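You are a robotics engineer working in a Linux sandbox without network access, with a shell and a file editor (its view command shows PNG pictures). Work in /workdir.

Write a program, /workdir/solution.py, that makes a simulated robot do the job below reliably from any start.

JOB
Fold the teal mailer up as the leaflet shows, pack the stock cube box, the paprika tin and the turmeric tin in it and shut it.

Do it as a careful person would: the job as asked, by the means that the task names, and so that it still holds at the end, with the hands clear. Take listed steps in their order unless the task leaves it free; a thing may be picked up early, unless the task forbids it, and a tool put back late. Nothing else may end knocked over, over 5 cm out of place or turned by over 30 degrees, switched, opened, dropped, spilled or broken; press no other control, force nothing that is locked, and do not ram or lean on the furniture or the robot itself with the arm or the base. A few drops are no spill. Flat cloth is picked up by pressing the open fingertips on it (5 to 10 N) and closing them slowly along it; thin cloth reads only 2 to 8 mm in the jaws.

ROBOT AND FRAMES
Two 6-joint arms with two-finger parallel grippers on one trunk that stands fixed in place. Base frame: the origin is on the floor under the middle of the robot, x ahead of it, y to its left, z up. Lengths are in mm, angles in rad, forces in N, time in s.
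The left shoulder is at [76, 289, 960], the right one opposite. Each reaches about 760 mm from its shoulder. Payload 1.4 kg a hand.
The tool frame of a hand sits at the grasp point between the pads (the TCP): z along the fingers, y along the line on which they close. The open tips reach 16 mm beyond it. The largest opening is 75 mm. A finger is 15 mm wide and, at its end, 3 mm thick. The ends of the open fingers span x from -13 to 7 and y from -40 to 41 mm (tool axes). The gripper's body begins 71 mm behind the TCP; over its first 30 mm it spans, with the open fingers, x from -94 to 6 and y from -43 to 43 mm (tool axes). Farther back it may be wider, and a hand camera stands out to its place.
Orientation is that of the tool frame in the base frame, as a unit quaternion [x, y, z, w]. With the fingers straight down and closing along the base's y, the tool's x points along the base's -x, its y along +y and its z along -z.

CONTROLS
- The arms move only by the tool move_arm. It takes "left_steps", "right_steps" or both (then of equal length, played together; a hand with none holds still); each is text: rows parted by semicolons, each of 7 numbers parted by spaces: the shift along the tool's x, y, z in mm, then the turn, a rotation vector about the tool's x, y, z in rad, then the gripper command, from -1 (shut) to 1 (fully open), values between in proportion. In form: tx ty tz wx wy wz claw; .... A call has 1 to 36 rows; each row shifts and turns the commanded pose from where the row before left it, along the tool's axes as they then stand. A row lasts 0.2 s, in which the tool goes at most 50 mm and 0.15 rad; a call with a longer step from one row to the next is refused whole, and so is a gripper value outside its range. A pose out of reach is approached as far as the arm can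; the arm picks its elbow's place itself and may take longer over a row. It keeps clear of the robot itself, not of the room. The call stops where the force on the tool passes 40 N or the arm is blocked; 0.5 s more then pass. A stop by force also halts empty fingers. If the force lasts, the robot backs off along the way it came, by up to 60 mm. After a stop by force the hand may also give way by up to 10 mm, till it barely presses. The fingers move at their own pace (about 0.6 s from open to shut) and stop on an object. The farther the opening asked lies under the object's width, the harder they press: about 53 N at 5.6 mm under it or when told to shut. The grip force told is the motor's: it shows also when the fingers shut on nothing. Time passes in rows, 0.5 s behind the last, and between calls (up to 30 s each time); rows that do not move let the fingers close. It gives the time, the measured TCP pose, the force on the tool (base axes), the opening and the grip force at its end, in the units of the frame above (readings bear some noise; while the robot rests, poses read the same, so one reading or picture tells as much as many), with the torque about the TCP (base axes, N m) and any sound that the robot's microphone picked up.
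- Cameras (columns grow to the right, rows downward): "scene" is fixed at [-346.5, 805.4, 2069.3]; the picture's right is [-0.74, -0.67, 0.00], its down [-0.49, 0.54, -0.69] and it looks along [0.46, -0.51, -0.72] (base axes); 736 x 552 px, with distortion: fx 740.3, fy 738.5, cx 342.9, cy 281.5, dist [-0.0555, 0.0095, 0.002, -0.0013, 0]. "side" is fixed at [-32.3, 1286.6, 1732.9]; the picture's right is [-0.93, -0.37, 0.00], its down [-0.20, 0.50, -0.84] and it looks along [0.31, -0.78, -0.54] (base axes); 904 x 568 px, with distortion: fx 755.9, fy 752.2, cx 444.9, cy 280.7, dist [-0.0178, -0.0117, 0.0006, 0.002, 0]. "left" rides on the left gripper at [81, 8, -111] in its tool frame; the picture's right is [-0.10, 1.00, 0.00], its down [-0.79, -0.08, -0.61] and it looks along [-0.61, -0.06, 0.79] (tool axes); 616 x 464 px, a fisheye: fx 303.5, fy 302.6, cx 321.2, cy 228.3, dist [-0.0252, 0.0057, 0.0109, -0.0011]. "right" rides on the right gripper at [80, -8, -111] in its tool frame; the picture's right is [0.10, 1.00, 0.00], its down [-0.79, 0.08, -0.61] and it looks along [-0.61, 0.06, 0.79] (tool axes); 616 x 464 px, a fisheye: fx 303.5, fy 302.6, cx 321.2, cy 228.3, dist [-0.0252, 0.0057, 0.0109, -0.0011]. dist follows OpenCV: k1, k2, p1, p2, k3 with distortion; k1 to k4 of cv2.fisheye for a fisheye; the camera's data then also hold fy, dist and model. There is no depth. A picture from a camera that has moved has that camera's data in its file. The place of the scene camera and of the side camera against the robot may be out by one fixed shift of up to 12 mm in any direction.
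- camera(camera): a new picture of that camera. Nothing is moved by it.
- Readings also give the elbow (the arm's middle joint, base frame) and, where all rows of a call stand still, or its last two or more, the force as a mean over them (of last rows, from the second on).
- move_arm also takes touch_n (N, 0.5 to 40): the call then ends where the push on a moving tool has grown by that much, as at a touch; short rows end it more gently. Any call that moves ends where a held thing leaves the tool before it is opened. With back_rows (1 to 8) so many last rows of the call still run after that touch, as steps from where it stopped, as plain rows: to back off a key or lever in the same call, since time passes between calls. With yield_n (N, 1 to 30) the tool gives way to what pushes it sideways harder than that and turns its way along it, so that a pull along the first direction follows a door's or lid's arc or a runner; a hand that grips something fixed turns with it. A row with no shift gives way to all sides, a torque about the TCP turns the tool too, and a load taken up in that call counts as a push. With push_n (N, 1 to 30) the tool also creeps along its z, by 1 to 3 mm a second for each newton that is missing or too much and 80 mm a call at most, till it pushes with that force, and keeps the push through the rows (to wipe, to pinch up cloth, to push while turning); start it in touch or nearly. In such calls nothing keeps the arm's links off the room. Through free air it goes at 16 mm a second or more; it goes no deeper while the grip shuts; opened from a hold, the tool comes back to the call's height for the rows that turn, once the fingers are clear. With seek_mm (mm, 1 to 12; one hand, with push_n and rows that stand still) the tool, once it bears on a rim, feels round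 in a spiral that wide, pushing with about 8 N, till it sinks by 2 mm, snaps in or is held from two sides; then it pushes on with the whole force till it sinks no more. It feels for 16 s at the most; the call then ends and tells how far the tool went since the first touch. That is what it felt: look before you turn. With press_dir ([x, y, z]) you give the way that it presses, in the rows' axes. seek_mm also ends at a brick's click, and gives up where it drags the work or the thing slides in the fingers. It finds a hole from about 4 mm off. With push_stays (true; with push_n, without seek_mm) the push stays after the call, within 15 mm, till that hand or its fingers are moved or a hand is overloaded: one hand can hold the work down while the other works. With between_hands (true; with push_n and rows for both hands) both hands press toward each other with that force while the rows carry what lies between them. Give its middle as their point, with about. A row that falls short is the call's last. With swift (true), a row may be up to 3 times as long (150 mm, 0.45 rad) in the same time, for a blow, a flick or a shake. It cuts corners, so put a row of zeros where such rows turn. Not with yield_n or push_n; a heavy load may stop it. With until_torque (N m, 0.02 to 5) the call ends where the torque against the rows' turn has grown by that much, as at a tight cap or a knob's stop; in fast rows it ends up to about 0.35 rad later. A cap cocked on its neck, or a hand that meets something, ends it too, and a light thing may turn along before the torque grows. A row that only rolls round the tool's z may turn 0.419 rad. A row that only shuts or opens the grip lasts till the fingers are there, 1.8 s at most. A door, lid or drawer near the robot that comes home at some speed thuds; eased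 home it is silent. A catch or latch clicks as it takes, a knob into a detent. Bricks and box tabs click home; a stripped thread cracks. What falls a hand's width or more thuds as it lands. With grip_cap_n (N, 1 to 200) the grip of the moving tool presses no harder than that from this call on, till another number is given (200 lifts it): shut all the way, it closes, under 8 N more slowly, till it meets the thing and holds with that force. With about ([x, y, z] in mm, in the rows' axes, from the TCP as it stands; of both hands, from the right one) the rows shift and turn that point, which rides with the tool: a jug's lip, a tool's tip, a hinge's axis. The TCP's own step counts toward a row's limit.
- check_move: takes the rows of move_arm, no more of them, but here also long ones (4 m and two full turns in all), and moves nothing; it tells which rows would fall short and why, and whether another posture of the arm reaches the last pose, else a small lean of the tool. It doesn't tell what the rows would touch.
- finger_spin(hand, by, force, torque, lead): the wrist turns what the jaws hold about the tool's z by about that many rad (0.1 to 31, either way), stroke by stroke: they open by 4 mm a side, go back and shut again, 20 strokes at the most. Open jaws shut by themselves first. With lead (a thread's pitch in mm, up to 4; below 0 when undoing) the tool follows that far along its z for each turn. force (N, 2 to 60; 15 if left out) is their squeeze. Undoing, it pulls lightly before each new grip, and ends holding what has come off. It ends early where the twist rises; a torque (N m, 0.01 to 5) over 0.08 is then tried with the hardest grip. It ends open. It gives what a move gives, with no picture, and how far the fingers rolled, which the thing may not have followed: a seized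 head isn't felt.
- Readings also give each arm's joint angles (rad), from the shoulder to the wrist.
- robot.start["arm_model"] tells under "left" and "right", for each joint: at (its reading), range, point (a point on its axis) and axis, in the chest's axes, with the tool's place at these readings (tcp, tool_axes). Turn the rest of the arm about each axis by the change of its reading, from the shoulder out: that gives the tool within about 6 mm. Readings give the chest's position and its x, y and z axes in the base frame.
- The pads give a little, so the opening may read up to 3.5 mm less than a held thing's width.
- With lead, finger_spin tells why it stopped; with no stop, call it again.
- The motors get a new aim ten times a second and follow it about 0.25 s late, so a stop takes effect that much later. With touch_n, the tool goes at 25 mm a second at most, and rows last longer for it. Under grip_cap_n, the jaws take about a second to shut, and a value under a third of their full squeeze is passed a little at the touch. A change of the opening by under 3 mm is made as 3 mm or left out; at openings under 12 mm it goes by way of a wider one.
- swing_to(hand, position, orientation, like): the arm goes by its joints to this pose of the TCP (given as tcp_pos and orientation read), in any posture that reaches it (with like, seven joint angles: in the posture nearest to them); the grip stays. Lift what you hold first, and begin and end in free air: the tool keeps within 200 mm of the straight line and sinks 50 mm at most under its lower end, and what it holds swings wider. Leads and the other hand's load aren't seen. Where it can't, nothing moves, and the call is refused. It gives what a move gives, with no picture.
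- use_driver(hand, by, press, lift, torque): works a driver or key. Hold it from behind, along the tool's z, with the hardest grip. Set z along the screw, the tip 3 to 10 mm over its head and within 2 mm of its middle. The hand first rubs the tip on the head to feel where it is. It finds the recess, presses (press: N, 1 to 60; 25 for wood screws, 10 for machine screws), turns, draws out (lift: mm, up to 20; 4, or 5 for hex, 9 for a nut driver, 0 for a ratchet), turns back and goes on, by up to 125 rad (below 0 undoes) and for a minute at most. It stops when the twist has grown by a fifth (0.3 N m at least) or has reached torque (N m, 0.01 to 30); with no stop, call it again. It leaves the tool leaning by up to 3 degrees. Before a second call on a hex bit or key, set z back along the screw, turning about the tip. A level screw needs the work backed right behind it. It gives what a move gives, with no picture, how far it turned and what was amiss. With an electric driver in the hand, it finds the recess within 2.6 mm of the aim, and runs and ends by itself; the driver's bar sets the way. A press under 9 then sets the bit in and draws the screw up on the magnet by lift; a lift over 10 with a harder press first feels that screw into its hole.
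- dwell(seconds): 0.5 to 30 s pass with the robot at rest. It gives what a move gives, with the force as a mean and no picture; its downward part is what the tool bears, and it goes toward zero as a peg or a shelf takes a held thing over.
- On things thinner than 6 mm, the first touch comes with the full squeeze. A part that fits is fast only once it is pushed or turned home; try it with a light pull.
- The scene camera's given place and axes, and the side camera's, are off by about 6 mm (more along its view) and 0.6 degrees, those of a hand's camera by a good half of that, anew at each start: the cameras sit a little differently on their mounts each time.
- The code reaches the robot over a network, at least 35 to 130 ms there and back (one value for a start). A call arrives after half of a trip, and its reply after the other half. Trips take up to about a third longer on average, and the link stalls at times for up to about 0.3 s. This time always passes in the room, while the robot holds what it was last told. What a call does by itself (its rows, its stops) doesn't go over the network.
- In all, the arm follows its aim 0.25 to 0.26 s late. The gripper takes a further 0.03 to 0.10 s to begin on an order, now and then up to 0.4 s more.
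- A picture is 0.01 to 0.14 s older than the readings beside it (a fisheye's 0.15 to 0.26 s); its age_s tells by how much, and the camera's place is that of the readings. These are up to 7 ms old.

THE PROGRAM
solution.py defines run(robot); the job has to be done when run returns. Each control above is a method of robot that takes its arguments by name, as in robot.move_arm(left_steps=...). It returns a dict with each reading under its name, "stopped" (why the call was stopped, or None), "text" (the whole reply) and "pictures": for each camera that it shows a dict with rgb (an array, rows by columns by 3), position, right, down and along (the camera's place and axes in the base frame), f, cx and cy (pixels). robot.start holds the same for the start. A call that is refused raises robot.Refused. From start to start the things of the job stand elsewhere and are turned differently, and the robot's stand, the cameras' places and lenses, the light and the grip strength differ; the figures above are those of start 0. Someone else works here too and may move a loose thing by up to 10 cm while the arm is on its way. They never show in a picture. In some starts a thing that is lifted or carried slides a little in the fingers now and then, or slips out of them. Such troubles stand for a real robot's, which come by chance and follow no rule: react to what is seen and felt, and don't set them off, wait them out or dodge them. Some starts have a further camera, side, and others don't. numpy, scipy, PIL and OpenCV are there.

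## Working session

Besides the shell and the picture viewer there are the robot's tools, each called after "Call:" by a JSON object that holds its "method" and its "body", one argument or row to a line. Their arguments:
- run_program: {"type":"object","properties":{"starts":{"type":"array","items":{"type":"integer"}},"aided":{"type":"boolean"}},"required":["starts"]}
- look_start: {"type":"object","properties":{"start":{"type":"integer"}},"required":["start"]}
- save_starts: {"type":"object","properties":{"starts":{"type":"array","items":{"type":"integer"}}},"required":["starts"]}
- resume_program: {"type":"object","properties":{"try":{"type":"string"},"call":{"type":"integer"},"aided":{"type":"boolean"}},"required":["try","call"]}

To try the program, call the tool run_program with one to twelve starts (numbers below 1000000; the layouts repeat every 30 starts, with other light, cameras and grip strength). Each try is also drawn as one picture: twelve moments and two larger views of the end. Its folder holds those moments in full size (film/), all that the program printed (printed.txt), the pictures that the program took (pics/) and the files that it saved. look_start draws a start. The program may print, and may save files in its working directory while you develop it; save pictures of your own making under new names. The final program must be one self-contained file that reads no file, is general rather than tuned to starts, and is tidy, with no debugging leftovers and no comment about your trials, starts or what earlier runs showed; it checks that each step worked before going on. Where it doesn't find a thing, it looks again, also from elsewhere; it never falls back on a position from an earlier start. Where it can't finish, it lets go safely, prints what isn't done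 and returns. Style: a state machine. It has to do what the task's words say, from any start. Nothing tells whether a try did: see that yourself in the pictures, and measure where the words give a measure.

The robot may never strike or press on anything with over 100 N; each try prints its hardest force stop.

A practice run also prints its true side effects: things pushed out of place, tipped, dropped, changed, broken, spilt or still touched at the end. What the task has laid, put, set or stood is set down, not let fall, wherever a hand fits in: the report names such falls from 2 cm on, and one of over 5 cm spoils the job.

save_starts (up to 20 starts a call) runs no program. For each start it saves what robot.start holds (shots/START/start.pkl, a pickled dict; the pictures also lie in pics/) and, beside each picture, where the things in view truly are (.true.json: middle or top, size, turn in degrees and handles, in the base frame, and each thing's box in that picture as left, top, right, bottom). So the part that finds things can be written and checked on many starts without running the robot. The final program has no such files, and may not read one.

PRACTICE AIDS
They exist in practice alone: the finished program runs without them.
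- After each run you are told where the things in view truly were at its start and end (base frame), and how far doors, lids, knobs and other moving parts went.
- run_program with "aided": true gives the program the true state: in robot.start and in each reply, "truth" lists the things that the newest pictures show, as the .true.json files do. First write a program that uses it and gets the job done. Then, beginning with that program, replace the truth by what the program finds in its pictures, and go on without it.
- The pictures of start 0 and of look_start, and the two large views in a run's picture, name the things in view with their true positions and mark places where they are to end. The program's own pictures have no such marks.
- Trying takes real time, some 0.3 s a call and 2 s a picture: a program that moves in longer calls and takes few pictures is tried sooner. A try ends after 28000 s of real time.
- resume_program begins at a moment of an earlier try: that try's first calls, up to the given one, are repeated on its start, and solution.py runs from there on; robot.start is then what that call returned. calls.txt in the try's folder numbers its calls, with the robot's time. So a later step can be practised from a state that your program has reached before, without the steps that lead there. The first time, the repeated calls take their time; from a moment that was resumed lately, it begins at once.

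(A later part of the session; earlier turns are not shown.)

```bash
cd /workdir && cat src/g_hands.py
```

```text
# ---------------------------------------------------------------- working with the hands

UP = vec(0, 0, 1)
LEVEL = vec(1, 1, 0)
HOLDING = 14.0
GRIP = 25.0


def attitude(mailer, heading, back, left):
    """A hand that points down, is turned by a heading and then leans to the mailer's back and left."""
    return mailer.frame[:3, :3] @ turn(np.radians([-left, back, 0])) @ rz(heading) @ DOWN


def between(A, B, t):
    return blend(pose(A), pose(B), float(np.clip(t, 0, 1)))[:3, :3]


def touching(R, point, towards, width=0.0, finger=0):
    """The pose in which the shut tips, or the tip of one finger (+1 or -1), bear on a point from a direction."""
    corners = FINGERTIP + (0, width / 2, 0)
    corners = (corners * (1, finger, 1) if finger else np.vstack([corners, corners * (1, -1, 1)])) @ R.T
    middle = corners.mean(0)
    return pose(R, point - middle - towards * ((corners - middle) @ towards).max())


def beneath(T, mailer, name):
    """The pose of a shut hand, lowered away from a panel till the panel's edge just lies on the fingers."""
    points = carry(mailer.fold(name), COVERS[name] - (0, 0, 1.5))
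    for _ in range(12):
        gap = gap_to_points(T, 0.0, points, 0.0)
        if gap > -0.3:
            break
        T = shifted(T, 1.1 * gap * mailer.inward(name))
    return T


def lowest(T, width):
    """The height of the lowest corner of the fingertips."""
    corners = FINGERTIP + (0, width / 2, 0)
    return carry(T, np.vstack([corners, corners * (1, -1, 1)]))[:, 2].min()


def capped(v, size):
    return v * min(1.0, size / (np.linalg.norm(v) + 1e-9))


def shifted(T, by):
    return pose(p=by) @ T


def drawn_back(T, mm):
    return T @ pose(p=(0, 0, -mm))


class Hands:
    """Planned moves of the two hands round the mailer."""

    def __init__(self, body):
        self.body, self.room, self.mailer = body, Room(body), None

    def go(self, paths, **options):
        if not self.body.move(paths, **options) and 'left the tool' not in self.body.reading['stopped']:
            raise Trouble('a hand met something: ' + self.body.reading['stopped'])

    def follow(self, hand, vias, width):
        self.go({hand: [Step(T, width=width) for T in vias]}, speed=200, spin=0.7, by_joints=True, grip_cap_n=GRIP)

    def travel(self, hand, goal, width):
        vias = self.room.route(hand, goal, width, self.mailer)
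        self.follow(hand, vias, width)
        return vias

    def rest(self, hand):
        s, (x, y, _) = SIDE[hand], self.mailer.place
        place = vec(290, s * max(s * y + 250, 200), 930)
        return self.travel(hand, pose(rz(-45 * s) @ ry(-5) @ DOWN, place), 0.0)

    def holding(self, p, u, v):
        """Steps that bring the shut tips down on the floor: above it, just over it, and pressing."""
        m = self.mailer
        R = attitude(m, p['hold heading'], p['hold back'], p['hold left'])
        T = touching(R, m.spot('floor', u, v, 3.0), -UP)
        return [Step(shifted(drawn_back(T, 50), 8 * UP), width=0.0), Step(shifted(T, 4 * UP), width=0.0, speed=70),
                Step(T, -HOLDING * UP, width=0.0, speed=25)]

    def plan(self, options):
        """Of several ways to fold, each a hand, a builder of paths and its free values, the one that keeps clearest."""
        found = []
        for hand, build, free in options:
            def moments(p):
                down, inward, bearing, alone, outward = build(p)
                path, other = inward + bearing + outward, OTHER[hand]
                return ([(m, {hand: step, other: down[2 * (0 < k < len(path) - 1)]}) for k, (m, step) in enumerate(path)]
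                        + [(m, {hand: step}) for m, step in alone])
            p, margin = self.room.best(moments, free)
            found.append((margin, hand, build(p), p, moments(p)))
            if margin > 6:
                break
        margin, hand, paths, p, self.moments = max(found, key=lambda way: way[0])
        self.note(f'plan {hand} {margin:.1f} ' + ' '.join(f'{k}={v:.0f}' for k, v in p.items()))
        return hand, paths

    def grips(self, hands, mailers, beside=None):
        """The hand that best takes the upright lid by its flap or a wing, and its poses:
        clear of the card, then holding it in each pose of the mailer, then clear again."""
        found = []
        for by_wing, hand, way in product((False, True), hands, (1, -1)):
            s = SIDE[hand]
            name, u, free = (f'{hand} wing', 190, {'lean': (65, 20), 'v': (116, 1)}) if by_wing else ('flap', 261, {'lean': (25, 25), 'v': (15, 22)})

            def build(p):
                grip = pose(rz(s * p['lean']) @ np.array([[0, 0, -1], [-way, 0, 0], [0, way, 0]]), (u, s * p['v'], 1.5))
                poses = [m.fold(name) @ grip for m in mailers]
                return [(m, {hand: Step(T, width=60.0), **(beside or {})}) for m, T in
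                        zip(mailers[:1] + mailers + mailers[-1:], [drawn_back(poses[0], 55), *poses, drawn_back(poses[-1], 55)])]
            p, margin = self.room.best(build, free, 100)
            found.append((min(margin, 8) - p['v'] / 40 - len(found) / 100, hand, build(p), p))
            if margin > 8:
                break
        margin, hand, self.moments, p = max(found)
        self.note(f'plan grip {hand} {margin:.1f} {np.round(list(p.values()))}')
        return hand, [steps[hand].T for _, steps in self.moments]

    def take(self, hand, above, at):
        self.travel(hand, above, 60.0)
        self.go({hand: [Step(at), *[Step(at, width=w) for w in (40, 25, 12, 0, 0, 0)]]}, speed=70)
        self.note(f'took w{self.body[hand].width:.1f}')
        if self.body[hand].width > 6:
            raise Trouble('the fingers did not shut on the card')

    def release(self, hand, at, above):
        self.go({hand: [Step(at), Step(at), *[Step(at, width=w) for w in (15, 40, 60, 60)], Step(above, speed=90)]}, speed=30, spin=0.2)

    def carry_to(self, place):
        """Take the mailer by its flap to another place."""
        m = self.mailer
        way = [m.hoisted(8, m.place + t * (place - m.place)) for t in (0, 0.5, 1)]
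        hand, poses = self.grips(SIDE, [m, *way, m.hoisted(0, place)])
        if self.body.robot is not None:
            self.take(hand, *poses[:2])
            self.go({hand: poses[2:-2]}, speed=60, spin=0.25)
            self.note('carried')
            self.release(hand, *poses[-2:])
        self.mailer = Mailer(place, m.angles)

    def fold(self, options, seconds):
        """One hand holds the floor down; the other goes in, bears on the card, dwells and comes out.
        For a last stretch that the bearing hand does alone, the holding hand steps out of the card's way."""
        hand, (down, inward, bearing, alone, outward) = self.plan(options)
        if self.body.robot is None:
            return
        other = OTHER[hand]
        self.travel(other, down[0].T, 0.0)
        self.travel(hand, inward[0][1].T, inward[0][1].width)
        self.go({other: down[1:]})
        table = self.enter(hand, [step for _, step in inward[1:]])
        slid, reached = self.bear(hand, [step.changed(table) for _, step in inward[-1:] + bearing], down[2])
        down, alone = [step.changed(slid) for step in down], [step.changed(slid) for _, step in alone]
        if reached < len(bearing) - 1.5:
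            way_in = (inward[:1] + bearing)[int(reached)::-1]
            alone, outward = [], [(m, Step(step.T, width=step.width)) for m, step in way_in]
        if alone:
            self.mailer = Mailer(self.mailer.place + slid, bearing[-1][0].angles)
            self.go({hand: alone[0]})
            self.go({other: down[1::-1]})
            self.note('let go')
            vias = self.rest(other)
            self.bear(hand, alone)
        self.body.hear(self.body.robot.dwell(seconds=seconds))
        self.note('held')
        if alone:
            self.bear(hand, [step.changed(force=-0.7 * step.push[:3]) for step in alone[::-1]])
            self.follow(other, vias[-2::-1] + [down[0].T], 0.0)
            self.go({other: down[1:]})
            self.note('back')
        self.go({hand: [step.changed(slid) for _, step in outward], other: down[2]}, speed=70)
        self.go({other: down[1::-1]})
        self.mailer = Mailer(outward[-1][0].place + slid, outward[-1][0].angles)

    def bear(self, hand, steps, hold=None):
        """Follow steps against the card's spring, pushing harder where the hand lags. Gives how far the mailer slid and the hand got."""
        arm, holder, last = self.body[hand], self.body[OTHER[hand]], len(steps) - 1
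        pin, slid, extra, done, way, weight = hold and hold.tip(holder.now), np.zeros(3), np.zeros(3), 0.0, None, 0.0
        clicks = self.body.clicks
        for _ in range(last + 6):
            aim = min(done + 1, last)
            k = min(int(aim - 1e-6), last - 1)
            stride = steps[k + 1].tip() - steps[k].tip()
            extra, way = extra if way is None else turn(np.cross(way, unit(stride))) @ extra, unit(stride)
            step = steps[k].towards(steps[k + 1], aim - k).changed(slid, extra)
            weight = np.clip(weight + 0.6 * (holder.force[2] - HOLDING - 1), -5, 8)
            counter = capped(-0.4 * step.push[:3] * LEVEL - 0.15 * slid, 0.25 * HOLDING) + weight * UP
            self.go({hand: step, OTHER[hand]: hold.changed(force=counter)} if hold else {hand: step}, speed=60)
            moved = (hold.tip(holder.now) - pin) * LEVEL if hold else slid
            lag, slid = step.tip() - step.tip(arm.now) + moved - slid, moved
            self.note(f'{aim:.1f} lag{np.round(self.mailer.frame[:3, :3].T @ lag)} P{np.round(self.mailer.frame[:3, :3].T @ step.push[:3])} H{holder.force[2]:.0f} s{np.linalg.norm(slid):.0f}' + (f' w{arm.width:.0f}/{step.width:.0f}' if 0 < step.width < 75 else ''))
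            done = aim - np.clip((lag @ way - 4) / np.linalg.norm(stride), 0, 0.8)
            extra = capped(0.85 * extra + 0.13 * lag, 7.0)
            if self.body.clicks >= clicks + 2:
                return slid, last
            if aim == last and lag @ way < 3:
                break
        return slid, done

    def enter(self, hand, steps):
        """Go in. A step that dips under the table's top feels its height; the steps after it skim over that."""
        arm, table, trim = self.body[hand], None, 0.0
        for step in steps:
            depth = TABLE - lowest(step.T, step.width)
            self.go({hand: step.changed(((table or 0.0) + trim) * UP)}, speed=50)
            height = lowest(arm.now, step.width) - TABLE
            if table is not None:
                self.note(f'enter h{height - table:.1f} table {table:.1f} off{np.round(self.mailer.frame[:3, :3].T @ (step.tip(arm.now) - step.tip()))} F{arm.force[2]:.0f}')
            if depth > 1:
                table = height
            elif table is not None:
                trim = np.clip(trim - 0.7 * (height - table + depth), -2, 2)
        return (table or 0.0) * UP

    def note(self, tag):
        pass
```

```bash
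cd /workdir && cat src/h_folds.py; cat x_dev.py; cat e.py; cat off.py
```

```text
# ---------------------------------------------------------------- the folds

def springs_to(angle):
    """Where a crease comes to rest after it has been held at an angle."""
    return max(0.0, 0.62 * angle - 6)


def resists(mailer, name, length, start):
    """Torque in N mm with which a crease of some length, at rest at a start angle, pushes back."""
    return length * np.clip(0.06 * (mailer.angles[name] - start), 0.0, 1.6)


def holder(hand, heading, back, out, spread=(35, 15, 15)):
    s = SIDE[hand]
    return dict(zip(('hold heading', 'hold back', 'hold left'), zip((s * heading, back, s * out), spread)))


class Folds(Hands):

    def pinch_up(self, hands, name, spots, length, top, seconds, press=18, squeeze=10):
        """Kink a flat panel up: one fingertip pins the card behind its crease, the other pad lifts its edge."""
        m = self.mailer
        out, wide = m.way(*PANELS[name][1][:3, 0]), min(75.0, length + 19)

        def build(spot, way, tilt):
            def placed(behind, angle, gap=0.0):
                dx = length * cosd(angle) + 1.5 * sind(angle) + behind + gap
                dy = length * sind(angle) - 1.5 * cosd(angle) - 1.5 - (angle == 0)
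                width, lifted = np.hypot(dx, dy), angle > 0
                y, z = way * (out * dx + UP * dy) / width, (out * dy - UP * dx) / width
                R = np.c_[np.cross(y, z), y, z] @ ry(-tilt)
                corner = vec(6 if tilt > 0 else -5, -way * (width / 2 + 3 * lifted), 16)
                return Step(pose(R, m.spot('floor', *spot, 3.0) - (behind + 3 * lifted) * out - R @ corner), -press * UP,
                            width - 3 * (gap == 0), -way * width * (0.5 if lifted else 0.05))
            seat = placed(wide - length - 5.5, 0, 5.5)
            seat.speed, room = 15, wide - length - 10
            lift = [placed(room * (1 - top * t / 50), top * t) for t in (0.25, 0.5, 0.75, 1)]
            lower = placed(room * (1 - top / 50), 0.45 * top).changed(force=6 * UP)
            for step in lift + [lower]:
                step.width = length - 12
            return [Step(shifted(seat.T, mm * UP), width=wide) for mm in (40, 4)] + [seat], placed(room, 0), lift, lower
        plans, flat, kinked = [], m.bent({}, (name,)), m.bent({name: top}, (name,))
        for hand, spot, way, tilt in product(hands, spots, (-1, 1), (0, -10, 10, -20, 20, -30, 30)):
            down, _, lift, _ = build(spot, way, tilt)
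            moments = [(flat, {hand: down[0]}), (flat, {hand: down[2]}), (kinked, {hand: Step(lift[-1].T, width=length + 6)})]
            margin = self.room.margins(moments).min()
            plans.append((min(margin, 7) - abs(tilt) / 8 - 0.005 * len(plans), hand, (spot, way, tilt), moments))
        margin, hand, p, self.moments = max(plans)
        self.note(f'pinch {name} {hand} {p} {margin:.1f}')
        if self.body.robot is None:
            return
        down, pinch, lift, lower = build(*p)
        self.travel(hand, down[0].T, wide)
        self.go({hand: down[1:]}, speed=60)
        self.go({hand: [pinch] * 4}, grip_cap_n=15)
        self.note(f'shut w{self.body[hand].width:.1f} F{self.body[hand].force}')
        self.go({hand: lift}, spin=0.4, grip_cap_n=squeeze)
        self.note(f'lifted w{self.body[hand].width:.1f} F{self.body[hand].force}')
        if self.body[hand].width > length - 9:
            self.body.hear(self.body.robot.dwell(seconds=seconds))
        self.note(f'held w{self.body[hand].width:.1f}')
        self.go({hand: lower}, spin=0.5)
        loose = Step(lower.T, lower.push[:3], min(75.0, self.body[hand].width + 3), lower.push[3])
        self.go({hand: [loose, loose, Step(shifted(lower.T, 6 * UP), speed=100), Step(shifted(lower.T, 40 * UP), width=75.0)]},
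                grip_cap_n=GRIP)
        self.mailer = m.bent({name: 0.55 * top - 6})
        return hand

    def drag(self, goal, press=5):
        """Slide the mailer to another place with the shut tips of both hands on its floor."""
        m, way = self.mailer, goal - self.mailer.place
        count = int(max(np.linalg.norm(way[:2]) / 30, abs(way[2]) / 10)) + 2
        stops = [Mailer(m.place + way * t, m.angles) for t in np.linspace(0, 1, count)]

        def steps(p, stop, force=0.0):
            return {hand: Step(touching(attitude(stops[count // 2], s * p[hand + ' heading'], p[hand + ' back'], s * p[hand + ' out']),
                                        stop.spot('floor', p[hand + ' u'], s * p[hand + ' v'], 3.0), -UP), force - press * UP, 0.0)
                    for hand, s in SIDE.items()}
        free = {f'{hand} {name}': value for hand in SIDE for name, value in
                (('heading', (-60, 35)), ('back', (-8, 12)), ('out', (20, 12)), ('u', (-5, 15)), ('v', (68, 7)))}
        p, margin = self.room.best(lambda p: [(stop, steps(p, stop)) for stop in (m, stops[count // 2], stops[-1])], free)
        self.note(f'plan drag {margin:.1f} ' + ' '.join(f'{k}={v:.0f}' for k, v in p.items()))
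        if self.body.robot is None:
            return
        path = [steps(p, stop) for stop in stops]
        for hand, step in path[0].items():
            self.travel(hand, shifted(drawn_back(step.T, 40), 8 * UP), 0.0)
        self.go({hand: [Step(shifted(step.T, 4 * UP), speed=70), Step(step.T, step.push[:3], speed=25)] for hand, step in path[0].items()})
        arms = self.body.arms
        start = {hand: path[0][hand].tip(arms[hand].now) for hand in SIDE}
        pull = {hand: 0.4 * press * capped(path[-1][hand].tip() - path[0][hand].tip(), 10) / 10 for hand in SIDE}
        for steps in path[1:] + path[-1:] * 2:
            self.go({hand: steps[hand].changed(force=pull[hand]) for hand in SIDE}, speed=45)
            lag = {hand: (steps[hand].tip() - path[0][hand].tip() + start[hand] - steps[hand].tip(arms[hand].now)) * LEVEL for hand in SIDE}
            self.note(f'lag {lag}')
            pull = {hand: capped(pull[hand] + 0.12 * lag[hand], press) for hand in SIDE}
        ends = {hand: shifted(path[-1][hand].T, -lag[hand]) for hand in SIDE}
        self.go({hand: [Step(T, -press * UP), Step(shifted(T, 5 * UP)), Step(shifted(drawn_back(T, 40), 8 * UP))] for hand, T in ends.items()})
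        self.mailer = stops[-1]

    def kink(self, hands, name, top):
        """Give a flat wall a set: one hand pins it to the table, the other tips the mailer up by its lid."""
        m, found, rest = self.mailer, [], springs_to(top)
        tipped = [m.tipped(name, angle, angle) for angle in (*np.linspace(0, top, 4), (top + rest) / 2, rest)]
        level = m.bent({name: rest}, (name,))
        for hand in hands:
            s = SIDE[hand]

            def build(p):
                u, v = (-75, s * p['along']) if name == 'front' else (-p['along'], s * 120)
                T = touching(attitude(m, s * p['heading'], p['back'], s * p['out']), m.spot('floor', u, v, 3.0), -UP)
                down = [Step(shifted(drawn_back(T, 50), 8 * UP), width=0.0), Step(shifted(T, 4 * UP), width=0.0, speed=70),
                        Step(T, -HOLDING * UP, width=0.0, speed=25)]
                return [(mailer, {hand: down[k]}) for mailer, k in ((m, 0), (tipped[-1], 0), (level, 0), (m, 1), (tipped[2], 2), (tipped[3], 2))]
            p, margin = self.room.best(build, {'along': (55, 15) if name == 'front' else (10, 10), 'heading': (-80 if name == 'front' else 0, 30),
                                               'back': (-15, 12), 'out': (45, 8)})
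            found.append((margin, hand, build(p), p))
        margin, hand, moments, p = max(found)
        self.note(f'plan pin {hand} {margin:.1f} {np.round(list(p.values()))}')
        clear, near, pin = (moments[k][1][hand] for k in (0, 3, 4))
        other, (above, *held, down, away) = self.grips([OTHER[hand]], tipped + [level], {hand: pin})
        self.travel(hand, clear.T, 0.0)
        self.take(other, above, held[0])
        self.go({hand: [near, pin]})
        for T in held[1:4]:
            self.go({other: T, hand: pin}, speed=80, spin=0.35)
            self.note(f'tipped F{self.body[hand].force}')
        self.body.hear(self.body.robot.dwell(seconds=5))
        self.note('held')
        self.go({other: held[4:], hand: pin}, speed=80, spin=0.35)
        self.go({hand: [near, clear]})
        self.note('free')
        self.go({other: down}, speed=80, spin=0.35)
        self.release(other, down, away)
        self.mailer = level.bent({})

    def press_front(self, top):
        """Get the fingers under the front wall and bend it far over, so that it stays upright."""
        m, start, low = self.mailer, self.mailer.angles['front'], top < 110

        def way(hand):
            s = SIDE[hand]

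            def build(p):
                first = attitude(m, p['heading'], p['back'], p['left'])
                last = attitude(m, p['heading'], p['end back'], p['end left'])

                def placed(angle, off=0.0):
                    bent = m.bent({'front': angle}, ('front',) * bool(angle < 70))
                    reach, normal = np.interp(angle, (35, 70, 110, 158), (39, 47, 48, 50)), bent.inward('front')
                    T = touching(between(first, last, (angle - 55) / 60), bent.spot('front', -59 - reach, p['v']), normal)
                    T = shifted(beneath(T, bent, 'front') if angle < 70 else T, -off * normal)
                    push = resists(bent, 'front', 190, start - 5) / 48 * normal
                    push = np.interp(angle, (125, 140, 155), (np.linalg.norm(push), 11, 17)) * unit(normal - np.interp(angle, (100, 135), (0, 0.4)) * UP)
                    return bent, Step(shifted(T, max(0, TABLE + 4 - lowest(T, 0.0)) * UP), (off == 0) * push, 0.0)
                bent, near = placed(start, 12)
                ahead = np.interp(start, (30, 60), (22, 0))
                inward = [(bent, Step(shifted(near.T, m.way(*by)), width=0.0)) for by in ((-15 - ahead, 0, 35), (-6 - ahead, 0, 2), (-6, 0, 0))]
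                bearing = [placed(angle) for angle in np.linspace(start, top, int((top - start) / 15) + 2)]
                rest = springs_to(top)
                outward = [(bent, step.changed(force=-0.7 * step.push[:3])) for bent, step in bearing[-2::-1] if bent.angles['front'] > rest]
                bent, clear = placed(rest, 14)
                outward += [(bent, clear), (bent, Step(shifted(clear.T, m.way(-12, 10 * s, 40)), width=0.0))]
                return self.holding(p, p['hold u'], p['v'] - s * p['apart']), inward, bearing, [], outward
            return hand, build, {'heading': (-70 * s, 25), 'back': (-47, 4), 'left': (25 * s, 12), 'end back': (-35, 10),
                                 'end left': (42 * s, 10), 'v': (0, 20), 'hold u': (-22 if low else 14, 4), 'apart': (25, 9),
                                 **holder(OTHER[hand], -88, -5, 48, (15, 8, 8))}
        self.fold([way('left'), way('right')], 1 if low else 8)

    def raise_back(self, hands, top=160):
        m, start = self.mailer, self.mailer.angles['back']

        def way(hand):
            s, wing = SIDE[hand], f'{hand} wing'
            soft = (wing, f'{hand} back ear')

            def build(p):
                def lying(lean, skew):
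                    return m.frame[:3, :3] @ rz(-s * skew) @ rx(-s * lean) @ rz(s * p['roll']) @ DOWN
                low, flat, last = lying(p['low lean'], p['skew']), lying(p['lean'], p['skew']), lying(p['end lean'], p['end skew'])
                inward, bearing = [], []
                for v, w, speed in ((175, 45, None), (148, 7, None), (148, -3, 12), (146, 2, 20), (135, 2, 25), (124, 2, 25)):
                    T = touching(low, carry(m.frame, (174, s * v, w)), -UP)
                    inward.append((m.bent({}, soft), Step(T, width=0.0, speed=speed)))
                for v, push in ((104, 2), (86, 3.5)):
                    T = touching(low, carry(m.frame, (174, s * v, 2.5)), -UP)
                    bearing.append((m.bent({}, soft + ('lid', 'flap')), Step(T, m.way(0, -push * s, 0), 0.0)))
                for angle, r, v in ((10, 114, 82), (24, 112, 80), (39, 108, 78), (55, 102, 74), (71, 92, 68),
                                    (86, 78, 66), (102, 66, 66), (115, 57, 66), (126, 52, 66)):
                    bent = m.bent({'back': angle, wing: 30, 'lid': 0.1 * max(0, r - 58)}, soft + ('lid',) * (r > 58))
                    name = 'lid' if r > 58 else 'back'
                    R = between(low, flat, angle / 20) if angle < 80 else between(flat, last, (angle - 80) / 50)
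                    T = touching(R, bent.spot(name, 59 + r, s * v), bent.inward(name))
                    push = resists(bent, 'back', 190, -6) / r * bent.inward('back') + m.way(0, -2 * s * (angle < 75), 0)
                    bearing.append((bent, Step(T, push, 0.0)))
                alone = []
                for angle in np.linspace(127, top, 4):
                    bent = m.bent({'back': angle, wing: 30}, soft)
                    T = touching(last, bent.spot('back', 59 + 51, s * 66), bent.inward('back'))
                    alone.append((bent, Step(T, m.way(-1, 0, np.interp(angle, (127, 140, top), (-7, -11, -16))), 0.0)))
                if start > 40:
                    bearing = [(bent, step) for bent, step in bearing if bent.angles['back'] > max(start - 8, 50)]
                    near = shifted(bearing[0][1].T, -20 * bearing[0][0].inward('back'))
                    inward = [(m, Step(T, width=0.0)) for T in (drawn_back(near, 100), near)]
                rest = m.bent({'back': springs_to(top)}, soft)
                outward = [(bent, Step(step.T, 0.3 * step.push[:3], 0.0)) for bent, step in bearing[-2::-1]
                           if bent.angles['back'] > rest.angles['back']]
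                clear = touching(flat, rest.spot('back', 59 + 80, s * 70, -14), rest.inward('back'))
                outward += [(rest, Step(clear, width=0.0)), (rest, Step(drawn_back(clear, 100), width=0.0))]
                return self.holding(p, p['hold u'], s * (66 - p['apart'])), inward, bearing, alone, outward
            return hand, build, {'low lean': (54, 3), 'lean': (70, 2), 'skew': (-16, 4), 'roll': (-2, 4), 'end lean': (48, 8),
                                 'end skew': (14, 8), 'hold u': (4, 5), 'apart': (25, 12), **holder(OTHER[hand], -96, -47, 13, (12, 5, 10))}
        self.fold([way(hand) for hand in hands], 8)

    def turn_ear(self, side, end, top=138):
        m, name, s = self.mailer, f'{side} {end} ear', SIDE[side]
        e, start = 1 if end == 'back' else -1, m.angles[name]

        def build(p):
            def lying(lean, skew):
                return m.frame[:3, :3] @ rz(-s * e * skew) @ rx(-s * lean) @ rz(s * p['roll']) @ DOWN
            first, last = lying(p['lean'], p['skew']), lying(p['end lean'], p['end skew'])

            def placed(angle, off=0.0):
                bent = m.bent({name: angle}, (name,))
                point = bent.spot(name, e * (59 + np.interp(angle, (80, top), (p['height'], 14))), s * (95 + 42), -off)
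                T = touching(between(first, last, angle / top), point, bent.inward(name))
                return bent, Step(T, (off == 0) * resists(bent, name, 55, start - 10) / 42 * bent.inward(name), 0.0)
            bearing = [placed(angle) for angle in np.linspace(start, top, int((top - start) / 20) + 2)]
            near = placed(start, 12)[1]
            inward = [(m, Step(drawn_back(near.T, 60), width=0.0)), (m, near)]
            outward = [placed(angle, 3) for angle in np.linspace(top - 10, springs_to(top), 3)] + [placed(springs_to(top), 15)]
            outward.append((outward[-1][0], Step(drawn_back(outward[-1][1].T, 60), width=0.0)))
            return self.holding(p, p['hold u'], -s * p['apart']), inward, bearing, [], outward
        self.fold([(side, build, {'lean': (48, 12), 'skew': (15 - 11 * e, 15), 'roll': (20, 25), 'end lean': (48 + 7 * e, 15),
                                  'end skew': (-12 - 19 * e, 20), 'height': (24, 3), 'hold u': (0, 10), 'apart': (35, 15),
                                  **holder(OTHER[side], -70, -11, 22)})], 6)

    def roll_side(self, side):
        m, s = self.mailer, SIDE[side]
        outer, top, inner = (f'{side} {part}' for part in ('outer', 'top', 'inner'))
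        soft = (outer, top, inner, f'{side} front ear', f'{side} back ear')
        kink = m.angles[top] + m.angles[inner]

        def shaped(up, over):
            strip = np.clip(over - 22, 0.3 * over, 79)
            return m.bent({outer: up, top: strip, inner: over - strip}, soft)

        def build(p):
            def lying(lean, tilt):
                return m.frame[:3, :3] @ rx(-s * lean) @ ry(tilt) @ DOWN
            low, u, inward, bearing = lying(p['lean'], p['low tilt']), p['u'], [], []
            first = m.angles[outer] + 2
            for up in np.linspace(first, 88, int((88 - first) / 15) + 2):
                bent = shaped(up, kink + np.interp(up, (first, first + 15, 88), (0, 6, 18)))
                R = between(lying(40, p['tilt']), low, np.interp(up, (40, 88), (1, 0)))
                T = touching(R, bent.spot(inner, u, s * (163.2 + 38)), bent.inward(inner))
                bearing.append((bent, Step(beneath(T, bent, inner), min(2.5, 1 + (up - first) / 15) * bent.inward(inner), 0.0)))
            T = shifted(bearing[0][1].T, -8 * m.inward(inner))
            T = shifted(T, max(0, TABLE + 5 - lowest(T, 0.0)) * UP)
            inward = [(m.bent({}, soft), Step(shifted(T, m.way(0, s * v, w)), width=0.0)) for v, w in ((45, 40), (30, 0), (0, 0))]
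            for over, lean, r, gap in ((kink + 20, 38, 38, 12), (62, 30, 38, 8), (80, 22, 36, 6), (98, 15, 34, 4), (116, 8, 34, 3),
                                       (134, 3, 36, 2), (150, 0, 38, 1), (166, 0, 38, 0), (180, 0, 38, 0)):
                bent, R = shaped(90, over), lying(lean, p['tilt'])
                point = bent.spot(inner, u, s * (163.2 + r))
                width = min(75, (99.7 + gap - (point - m.frame[:3, 3]) @ m.way(0, s, 0)) / cosd(lean))
                T = touching(R, point, bent.inward(inner), width, -s)
                down = np.interp(over, (50, 110, 180), (2, 4, 3))
                bearing.append((bent, Step(T, m.way(0, -2.5 * s * (over < 100), -down), width, -s * width / 2)))
            done = shaped(90, 180)
            tip = done.spot('floor', u, s * 95, 23)
            for lean in (0, -7, -13, -19, -25):
                T = pose(lying(lean, p['tilt']), tip + lean / 6 * UP) @ pose(p=-TIP)
                bearing.append((done, Step(T, (lean / 4 - 4) * UP, 0.0)))
            T = pose(R, tip) @ pose(p=-TIP)
            outward = [(done, Step(T, width=26.0))] * 3 + [(done, Step(drawn_back(T, 70), width=26.0))]
            return self.holding(p, p['hold u'], -s * p['apart']), inward, bearing, [], outward
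        self.fold([(side, build, {'lean': (48, 6), 'low tilt': (-8, 15), 'tilt': (-22, 10), 'u': (0, 6), 'hold u': (0, 10),
                                  'apart': (35, 15), **holder(OTHER[side], -60, -13, 28)})], 0.5)
import re
class Dev(Folds):
    slow=False
    def note(s,tag):
        if s.body.robot is None: return print('  ',tag)
        t=tline(s.body.robot.last).split();old=getattr(s,'old',{});new={}
        for w in t:
            k=w.split('=')[0] if '=' in w else 'M';new[k]=w if k=='M' else f"{k}={float(w.split('=')[1]):.0f}"
        s.old={**old,**new};line=' '.join([tag,*[v for k,v in new.items() if old.get(k)!=v],(s.body.reading['stopped'] or '')[:60],*s.body.sounds])
        print(' ',re.sub(r' +',' ',re.sub(r'(\d)\.( |\])',r'\1\2',line)).replace('[ ','[').replace('-0 ','0 ').replace(',741,',',').replace(',t0)',')'));s.body.sounds.clear()
    def play(s,hand,steps,speed):
        if not s.slow: s.go({hand:steps},speed=speed);return s.note('moved')
        for k,st in enumerate(steps):
            s.go({hand:[st]},speed=speed);a=s.body[hand];I=inverse(s.mailer.frame)
            s.note(f"{k} tip{carry(I,st.tip(a.now))} off{I[:3,:3]@(st.tip(a.now)-st.tip())} w{a.width:.0f} F{I[:3,:3]@a.force}")
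    def sync(s,cams=('left','right','scene','side')):
        for c in cams:
            s.body.look(c);s.mailer=true_mailer(s.body.robot.last,s.mailer)
        print('STATE',mline(s.mailer))
    def save(s,name): checkpoint(name,s.body,place=s.mailer.place,angles=s.mailer.angles)
def resume(robot,path):
    b,d=restore(robot,path);j=Dev(b);j.mailer=Mailer(d['place'],d.get('angles'));j.room.far=700;return j
def guarded(j,f):
    try: f()
    except Trouble as e:
        print('TROUBLE',e);j.save('trouble');print(j.body.reading['text'][:0])
def run(robot):
    j=resume(robot,'067_start11/ck_kink.pkl')
    def f():
        j.roll_side('right');j.sync();j.save('right')
        j.kink(['left'],'left outer',27);j.sync();j.save('kink')
        j.roll_side('left');j.rest('left');j.rest('right');j.sync();j.save('left')
    guarded(j,f)
exec(open('lib.py').read());exec(open('src/z_dev.py').read());exec(open('x_dev.py').read())
import time
st=pickle.load(open('shots/11/start.pkl','rb'))
class R_: start=st
def offline(place,angles={},far=None):
    b=Body(R_);b.robot=None;j=Dev(b);j.mailer=Mailer(place).bent(angles);j.room.far=far or place[0]+300
    for h in SIDE: b[h].aim=b[h].chain.solve(pose(DOWN,(270,450*SIDE[h],950)));b[h].width=0
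    return j
def show(j,idx=None,out='/tmp/plan.png'):
    p,margin,M=j.plan;print({k:round(v) for k,v in p.items()},round(margin,1));explain(j.room,M)
    if idx: draw([M[i] for i in idx],out)
def show(j,idx=None,out='/tmp/plan.png'):
    M=j.moments;explain(j.room,M)
    if idx: draw([M[i] for i in idx],out)
def deep(j,op,seeds=3,tries=900):
    """search harder for each option of an op"""
    got=[];j.fold=lambda options,*a,**k:got.extend(options);op();del j.fold
    for hand,build,free in got:
        res=[]
        for seed in range(seeds):
            rng=np.random.default_rng(seed);f={k:(a+(rng.normal()*b*.8 if seed else 0),b*1.5) for k,(a,b) in free.items()}
            o=j.room.best;j.room.best=lambda b,f,o=o:o(b,f,tries);n=j.note;j.note=lambda t:res.append(t);j.plan([(hand,build,f)]);del j.room.best,j.note
            print(res[-1],flush=True)
class Fake:
    last={};n=0
    def dwell(s,seconds): return None
def fake(j):
    b=j.body;b.robot=Fake();b.hear=lambda r:None;b.reading={'stopped':None};j.quiet=True;b.rows=0
    for h in SIDE: a=b[h];a.q=a.aim.copy();a.sent=a.chain.forward(a.q)[0]
    def play(rows,**o):
        worst=99
        for i in range(len(next(iter(rows.values())))):
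            for h,path in rows.items():
                q,push,claw=path[i];a=b[h];a.sent=a.order(q,push);a.q=q+FLEX*a.torque;a.claw=claw;a.width=(claw+1)*37.5
            B=[j.room.standing(h)[1] for h in SIDE];worst=min(worst,gap_between(*B),*[gap_to_trunk(x)+4 for x in B]);b.rows+=1
        if worst<4: print('   GUARD',round(worst),list(rows))
        return True
    b.play=play;n=j.note;j.note=lambda t:print('  ',t) if t[:4] in('plan','pinc') else None
    return j
```

```bash
cd /workdir && cat src/a_geom.py src/c_arm.py
```

```text
from itertools import product

import numpy as np
import cv2
from scipy.ndimage import map_coordinates
from scipy.optimize import least_squares
from scipy.spatial import ConvexHull
from scipy.spatial.transform import Rotation


# ---------------------------------------------------------------- geometry

def vec(*values):
    return np.array(values, float)


def unit(v):
    return np.asarray(v, float) / np.linalg.norm(v)


def turn(rotvec):
    return cv2.Rodrigues(np.asarray(rotvec, float))[0]


def rotvec(R):
    return Rotation.from_matrix(R).as_rotvec()


def rx(degrees):
    return turn([np.radians(degrees), 0, 0])


def ry(degrees):
    return turn([0, np.radians(degrees), 0])


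def rz(degrees):
    return turn([0, 0, np.radians(degrees)])


def pose(R=None, p=(0, 0, 0)):
    T = np.eye(4)
    if R is not None:
        T[:3, :3] = R
    T[:3, 3] = p
    return T


def nudge(x):
    """The pose made of a shift x[:3] and a rotation vector x[3:6]."""
    return pose(turn(x[3:6]), x[:3])


def inverse(T):
    return pose(T[:3, :3].T, -T[:3, :3].T @ T[:3, 3])


def carry(T, points):
    return np.asarray(points, float) @ T[:3, :3].T + T[:3, 3]


def blend(A, B, t):
    w = rotvec(A[:3, :3].T @ B[:3, :3])
    return pose(A[:3, :3] @ turn(w * t), A[:3, 3] * (1 - t) + B[:3, 3] * t)


def apart(A, B):
    """Distance in mm and angle in rad between two poses."""
    cosine = (np.trace(A[:3, :3].T @ B[:3, :3]) - 1) / 2
    return np.linalg.norm(A[:3, 3] - B[:3, 3]), np.arccos(np.clip(cosine, -1, 1))


def sind(degrees):
    return np.sin(np.radians(degrees))


def cosd(degrees):
    return np.cos(np.radians(degrees))


# ---------------------------------------------------------------- kinematics

SIDE = {'left': 1, 'right': -1}
OTHER = {'left': 'right', 'right': 'left'}
DOWN = np.diag([-1.0, 1.0, -1.0])
TIP = vec(0, 0, 16)
LIMITS = np.array([[-2.583, 3.019], [-1.536, 2.059], [0.42, 3.054],
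                   [-1.536, 1.536], [0.035, 3.107], [-2.059, 2.059]])


class Chain:
    """One arm as built: joint axes with all joints at zero, and both ways of solving it."""

    def __init__(self, side):
        y = 300.0 * side
        self.side = side
        self.shoulder = vec(60, y, 960)
        self.points = np.array([[60, y, 919], [80, y, 960], [80, y, 1224],
                                [20, y, 1469], [20, y, 1543], [20, y, 1543]])
        self.axes = np.array([[0, 0, -side], [0, 1, 0], [0, 1, 0],
                              [0, 1, 0], [-side, 0, 0], [0, 1, 0]], float)
        self.tool = pose(np.array([[1, 0, 0], [0, 0, -side], [0, side, 0]]),
                         [64, y - 166.3 * side, 1543])

    def links(self, q):
        """How each link has moved from where it is with all joints at zero."""
        T, moved = np.eye(4), []
        for p, a, angle in zip(self.points, self.axes, q):
            R = turn(a * angle)
            T = T @ pose(R, p - R @ p)
            moved.append(T)
        return np.array(moved)

    def forward(self, q):
        """The tool's pose, and a point on each joint's axis with its direction."""
        moved = self.links(q)
        R = moved[:, :3, :3]
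        return (moved[5] @ self.tool, (R @ self.points[..., None])[..., 0] + moved[:, :3, 3],
                (R @ self.axes[..., None])[..., 0])

    def solve(self, T):
        """Joint angles for a tool pose; beyond reach the elbow comes out past its limit."""
        x, z, upper, lower = T[:3, 0], T[:3, 2], 264.0, 252.24
        wrist = T[:3, 3] - 44 * x - 166.3 * z - self.shoulder
        heading = np.arctan2(wrist[1], wrist[0])
        out = vec(np.cos(heading), np.sin(heading), 0)
        lean = np.arccos(np.clip(-self.side * (z[1] * out[0] - z[0] * out[1]), -1, 1))
        pitch = np.arctan2(z @ out, z[2]) % (2 * np.pi)
        r, h = wrist @ out - 20 - 74 * np.sin(pitch), wrist[2] - 74 * np.cos(pitch)
        cosine = (r * r + h * h - upper ** 2 - lower ** 2) / (2 * upper * lower)
        bend = np.arccos(max(cosine, -1)) if cosine <= 1 else 1 - cosine
        lift = np.arctan2(r, h) - np.arctan2(lower * np.sin(bend), upper + lower * np.cos(bend))
        elbow = bend + np.arctan2(60, 245)
        level = out * np.cos(pitch) - vec(0, 0, np.sin(pitch))
        roll = -self.side * np.arctan2(-T[:3, 1] @ level, level @ x)
        return vec(-self.side * heading, lift, elbow, pitch - lift - elbow, lean, roll)

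    def load(self, q):
        """Roughly the torque of the arm's own weight on each joint, in N m."""
        T, points, axes = self.forward(q)
        masses = ((1, (points[1] + points[2]) / 2, 1.2), (2, (points[2] + points[3]) / 2, 0.9),
                  (3, points[4], 0.8), (5, carry(T, (-34, 0, -96)), 0.75))
        torque = np.zeros(6)
        for last, at, kg in masses:
            arm = at - points[:last + 1]
            a = axes[:last + 1]
            torque[:last + 1] += 0.00981 * kg * (a[:, 1] * arm[:, 0] - a[:, 0] * arm[:, 1])
        return torque


def leeway(q):
    """How far the nearest joint is from its limit, in rad."""
    return min((q - LIMITS[:, 0]).min(), (LIMITS[:, 1] - q).min())


# ---------------------------------------------------------------- arms

FRICTION = np.radians([0.22, 0.72, 0.42, 0.30, 0.38, 0.32])
STIFFNESS = vec(80, 80, 80, 40, 15, 15)
FLEX = np.radians([0.04, 0.04, 0.04, 0.3, 0.6, 0.6])
ERROR_SIZE = np.r_[np.radians([1.0, 1.5, 1.5, 3, 3, 5]), [4, 4, 4], np.radians([0.5, 0.5, 0.5]),
                   np.radians([0.01, 0.1, 0.2, 0.4, 0.4, 0.1]), np.radians([0.08] * 6)]


class Trouble(Exception):
    """A step did not work out."""


class Arm:
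    """One arm with its calibration. Poses are true poses; joint angles are the motors' readings."""

    def __init__(self, hand, reading):
        self.hand = hand
        self.chain = Chain(SIDE[hand])
        self.errors = np.zeros(len(ERROR_SIZE))
        self.mount = MOUNTS[hand]
        self.note(reading)
        self.rebase()
        self.claw = float(np.clip(self.width / 37.5 - 1, -1, 1))

    def note(self, reading):
        self.read = pose(Rotation.from_quat(reading[self.hand + '_orientation']).as_matrix(),
                         reading[self.hand + '_tcp_pos'])
        self.q = np.delete(reading[self.hand + '_joint angles'], 2)
        self.width = reading[self.hand + '_gripper_width']
        self.force = vec(*reading[self.hand + '_ft_force'])

    def rebase(self):
        """Take the place where the arm stands for its command."""
        self.sent, self.aim = self.read, self.q.copy()
        self.lead, self.push, self.torque = np.zeros(6), np.zeros(4), np.zeros(6)

    def strain(self):
        """On which side of its play each joint lies, from -1 to 1."""
        return np.clip((self.chain.solve(self.sent) - self.q - self.torque / STIFFNESS) / (0.5 * FRICTION), -1, 1)

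    def stand(self, errors):
        return pose(p=self.chain.shoulder) @ nudge(errors[6:12]) @ pose(p=-self.chain.shoulder)

    def true_pose(self, q, strain, errors=None, load=None):
        e = self.errors if errors is None else errors
        load = self.chain.load(q) if load is None else load
        return self.stand(e) @ self.chain.forward(q + e[:6] + e[12:18] * load + e[18:] * strain)[0]

    def joints_for(self, T, sag=True):
        e = self.errors
        q = self.chain.solve(inverse(self.stand(e)) @ T) - e[:6]
        return q - e[12:18] * self.chain.load(q) if sag else q

    def torques(self, q, push):
        T, points, axes = self.chain.forward(q)
        return np.cross(axes, carry(T, TIP + (0, push[3], 0)) - points) @ push[:3] / 1000

    @property
    def now(self):
        return self.true_pose(self.q - FLEX * self.torque, self.strain())

    @property
    def meant(self):
        return self.true_pose(self.aim, np.zeros(6))

    def order(self, q, push):
        """The pose to command so that the joints come to q while the fingertips push with a force."""
        self.lead = np.clip(self.lead + (q - self.aim) / np.radians(0.12), -1, 1)
        self.aim, self.push = q, push
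        self.torque = self.torques(q, push)
        return self.chain.forward(q + (FRICTION - self.errors[18:]) * self.lead + self.torque * (1 / STIFFNESS + FLEX))[0]


class Step:
    """A waypoint: a tool pose, the force that the fingertips exert there, and the opening in mm."""

    def __init__(self, T, push=(0, 0, 0), width=None, offset=0.0, speed=None):
        self.T, self.push, self.width, self.speed = T, vec(*push, offset), width, speed

    def changed(self, shift=0.0, force=0.0):
        return Step(pose(self.T[:3, :3], self.T[:3, 3] + shift), self.push[:3] + force, self.width, self.push[3], self.speed)

    def towards(self, other, t):
        push = self.push + t * (other.push - self.push)
        return Step(blend(self.T, other.T, t), push[:3], self.width + t * (other.width - self.width), push[3], other.speed)

    def tip(self, T=None):
        return carry(self.T if T is None else T, TIP + (0, self.push[3], 0))


class Body:
    """Both arms, moved along paths of true poses."""

    def __init__(self, robot):
        self.robot = robot
        self.reading = robot.start
        self.arms = {hand: Arm(hand, robot.start) for hand in SIDE}
        self.sounds, self.clicks = [], 0

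    def __getitem__(self, hand):
        return self.arms[hand]

    def hear(self, reading):
        self.reading = reading
        for arm in self.arms.values():
            arm.note(reading)
        heard = [line for line in reading['text'].split('\n') if 'heard' in line]
        self.sounds += heard
        self.clicks += ' '.join(heard).count('click')

    def play(self, rows, **options):
        """Play rows of (joints, push, claw) for each hand; False if the robot stopped the move."""
        orders = {}
        for hand, path in rows.items():
            orders[hand] = [(self[hand].order(q, push), claw) for q, push, claw in path]
        fine = {hand: [] for hand in rows}
        last = {hand: self[hand].sent for hand in rows}
        for i in range(len(next(iter(orders.values())))):
            gaps = [apart(last[hand], orders[hand][i][0]) for hand in rows]
            parts = int(max(max(mm / 48, rad / 0.145) for mm, rad in gaps)) + 1
            for hand in rows:
                T, claw = orders[hand][i]
                fine[hand] += [(blend(last[hand], T, (k + 1) / parts), claw) for k in range(parts)]
                last[hand] = T
        for first in range(0, len(next(iter(fine.values()))), 36):
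            steps = {}
            for hand, path in fine.items():
                arm, text = self[hand], []
                for T, claw in path[first:first + 36]:
                    D = inverse(arm.sent) @ T
                    text.append(' '.join(f'{v:.5f}' for v in (*D[:3, 3], *rotvec(D[:3, :3]), claw)))
                    arm.sent, arm.claw = T, claw
                steps[hand + '_steps'] = ';'.join(text)
            self.hear(self.robot.move_arm(**steps, **options))
            short = [line for line in self.reading['text'].split('\n') if 'out of reach' in line]
            if self.reading['stopped'] or short:
                for hand in rows:
                    self[hand].rebase()
                if short:
                    raise Trouble(short[0])
                return False
        return True

    def move(self, paths, speed=90, spin=0.6, by_joints=False, **options):
        """Take hands through lists of waypoints, in step with each other."""
        paths = {hand: [s if isinstance(s, Step) else Step(s) for s in (p if isinstance(p, list) else [p])]
                 for hand, p in paths.items()}
        rows = {hand: [] for hand in paths}
        last = {hand: (self[hand].meant, self[hand].aim, self[hand].push, self[hand].claw) for hand in paths}
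        for i in range(max(map(len, paths.values()))):
            goals = {hand: path[min(i, len(path) - 1)] for hand, path in paths.items()}
            count = 1
            for hand, goal in goals.items():
                mm, rad = apart(last[hand][0], goal.T)
                newton = np.linalg.norm((goal.push - last[hand][2])[:3])
                pace = goal.speed or speed
                count = max(count, int(np.ceil(max((mm + newton) / pace, rad / spin, newton / 15) / 0.2)))
            for hand, goal in goals.items():
                T, q, push, claw = last[hand]
                end = self[hand].joints_for(goal.T)
                shut = claw if goal.width is None else float(np.clip(goal.width / 37.5 - 1, -1, 1))
                for t in np.arange(1, count + 1) / count:
                    joints = q + (end - q) * t if by_joints else self[hand].joints_for(blend(T, goal.T, t))
                    if leeway(joints) < min(0.0, leeway(q)):
                        raise Trouble(f'the {hand} hand cannot reach {np.round(goal.T[:3, 3])}')
                    rows[hand].append((joints, push + (goal.push - push) * t, claw + (shut - claw) * t))
                last[hand] = (goal.T, end, goal.push, shut)
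        return self.play(rows, **options)

    def look(self, camera):
        view = View(self.robot.camera(camera=camera)['pictures'][camera])
        view.name = camera
        if camera in SIDE:
            arm = self[camera]
            view.q, view.strain, view.width = arm.q.copy(), arm.strain(), arm.width
            view.pose = arm.now @ arm.mount
        return view
```

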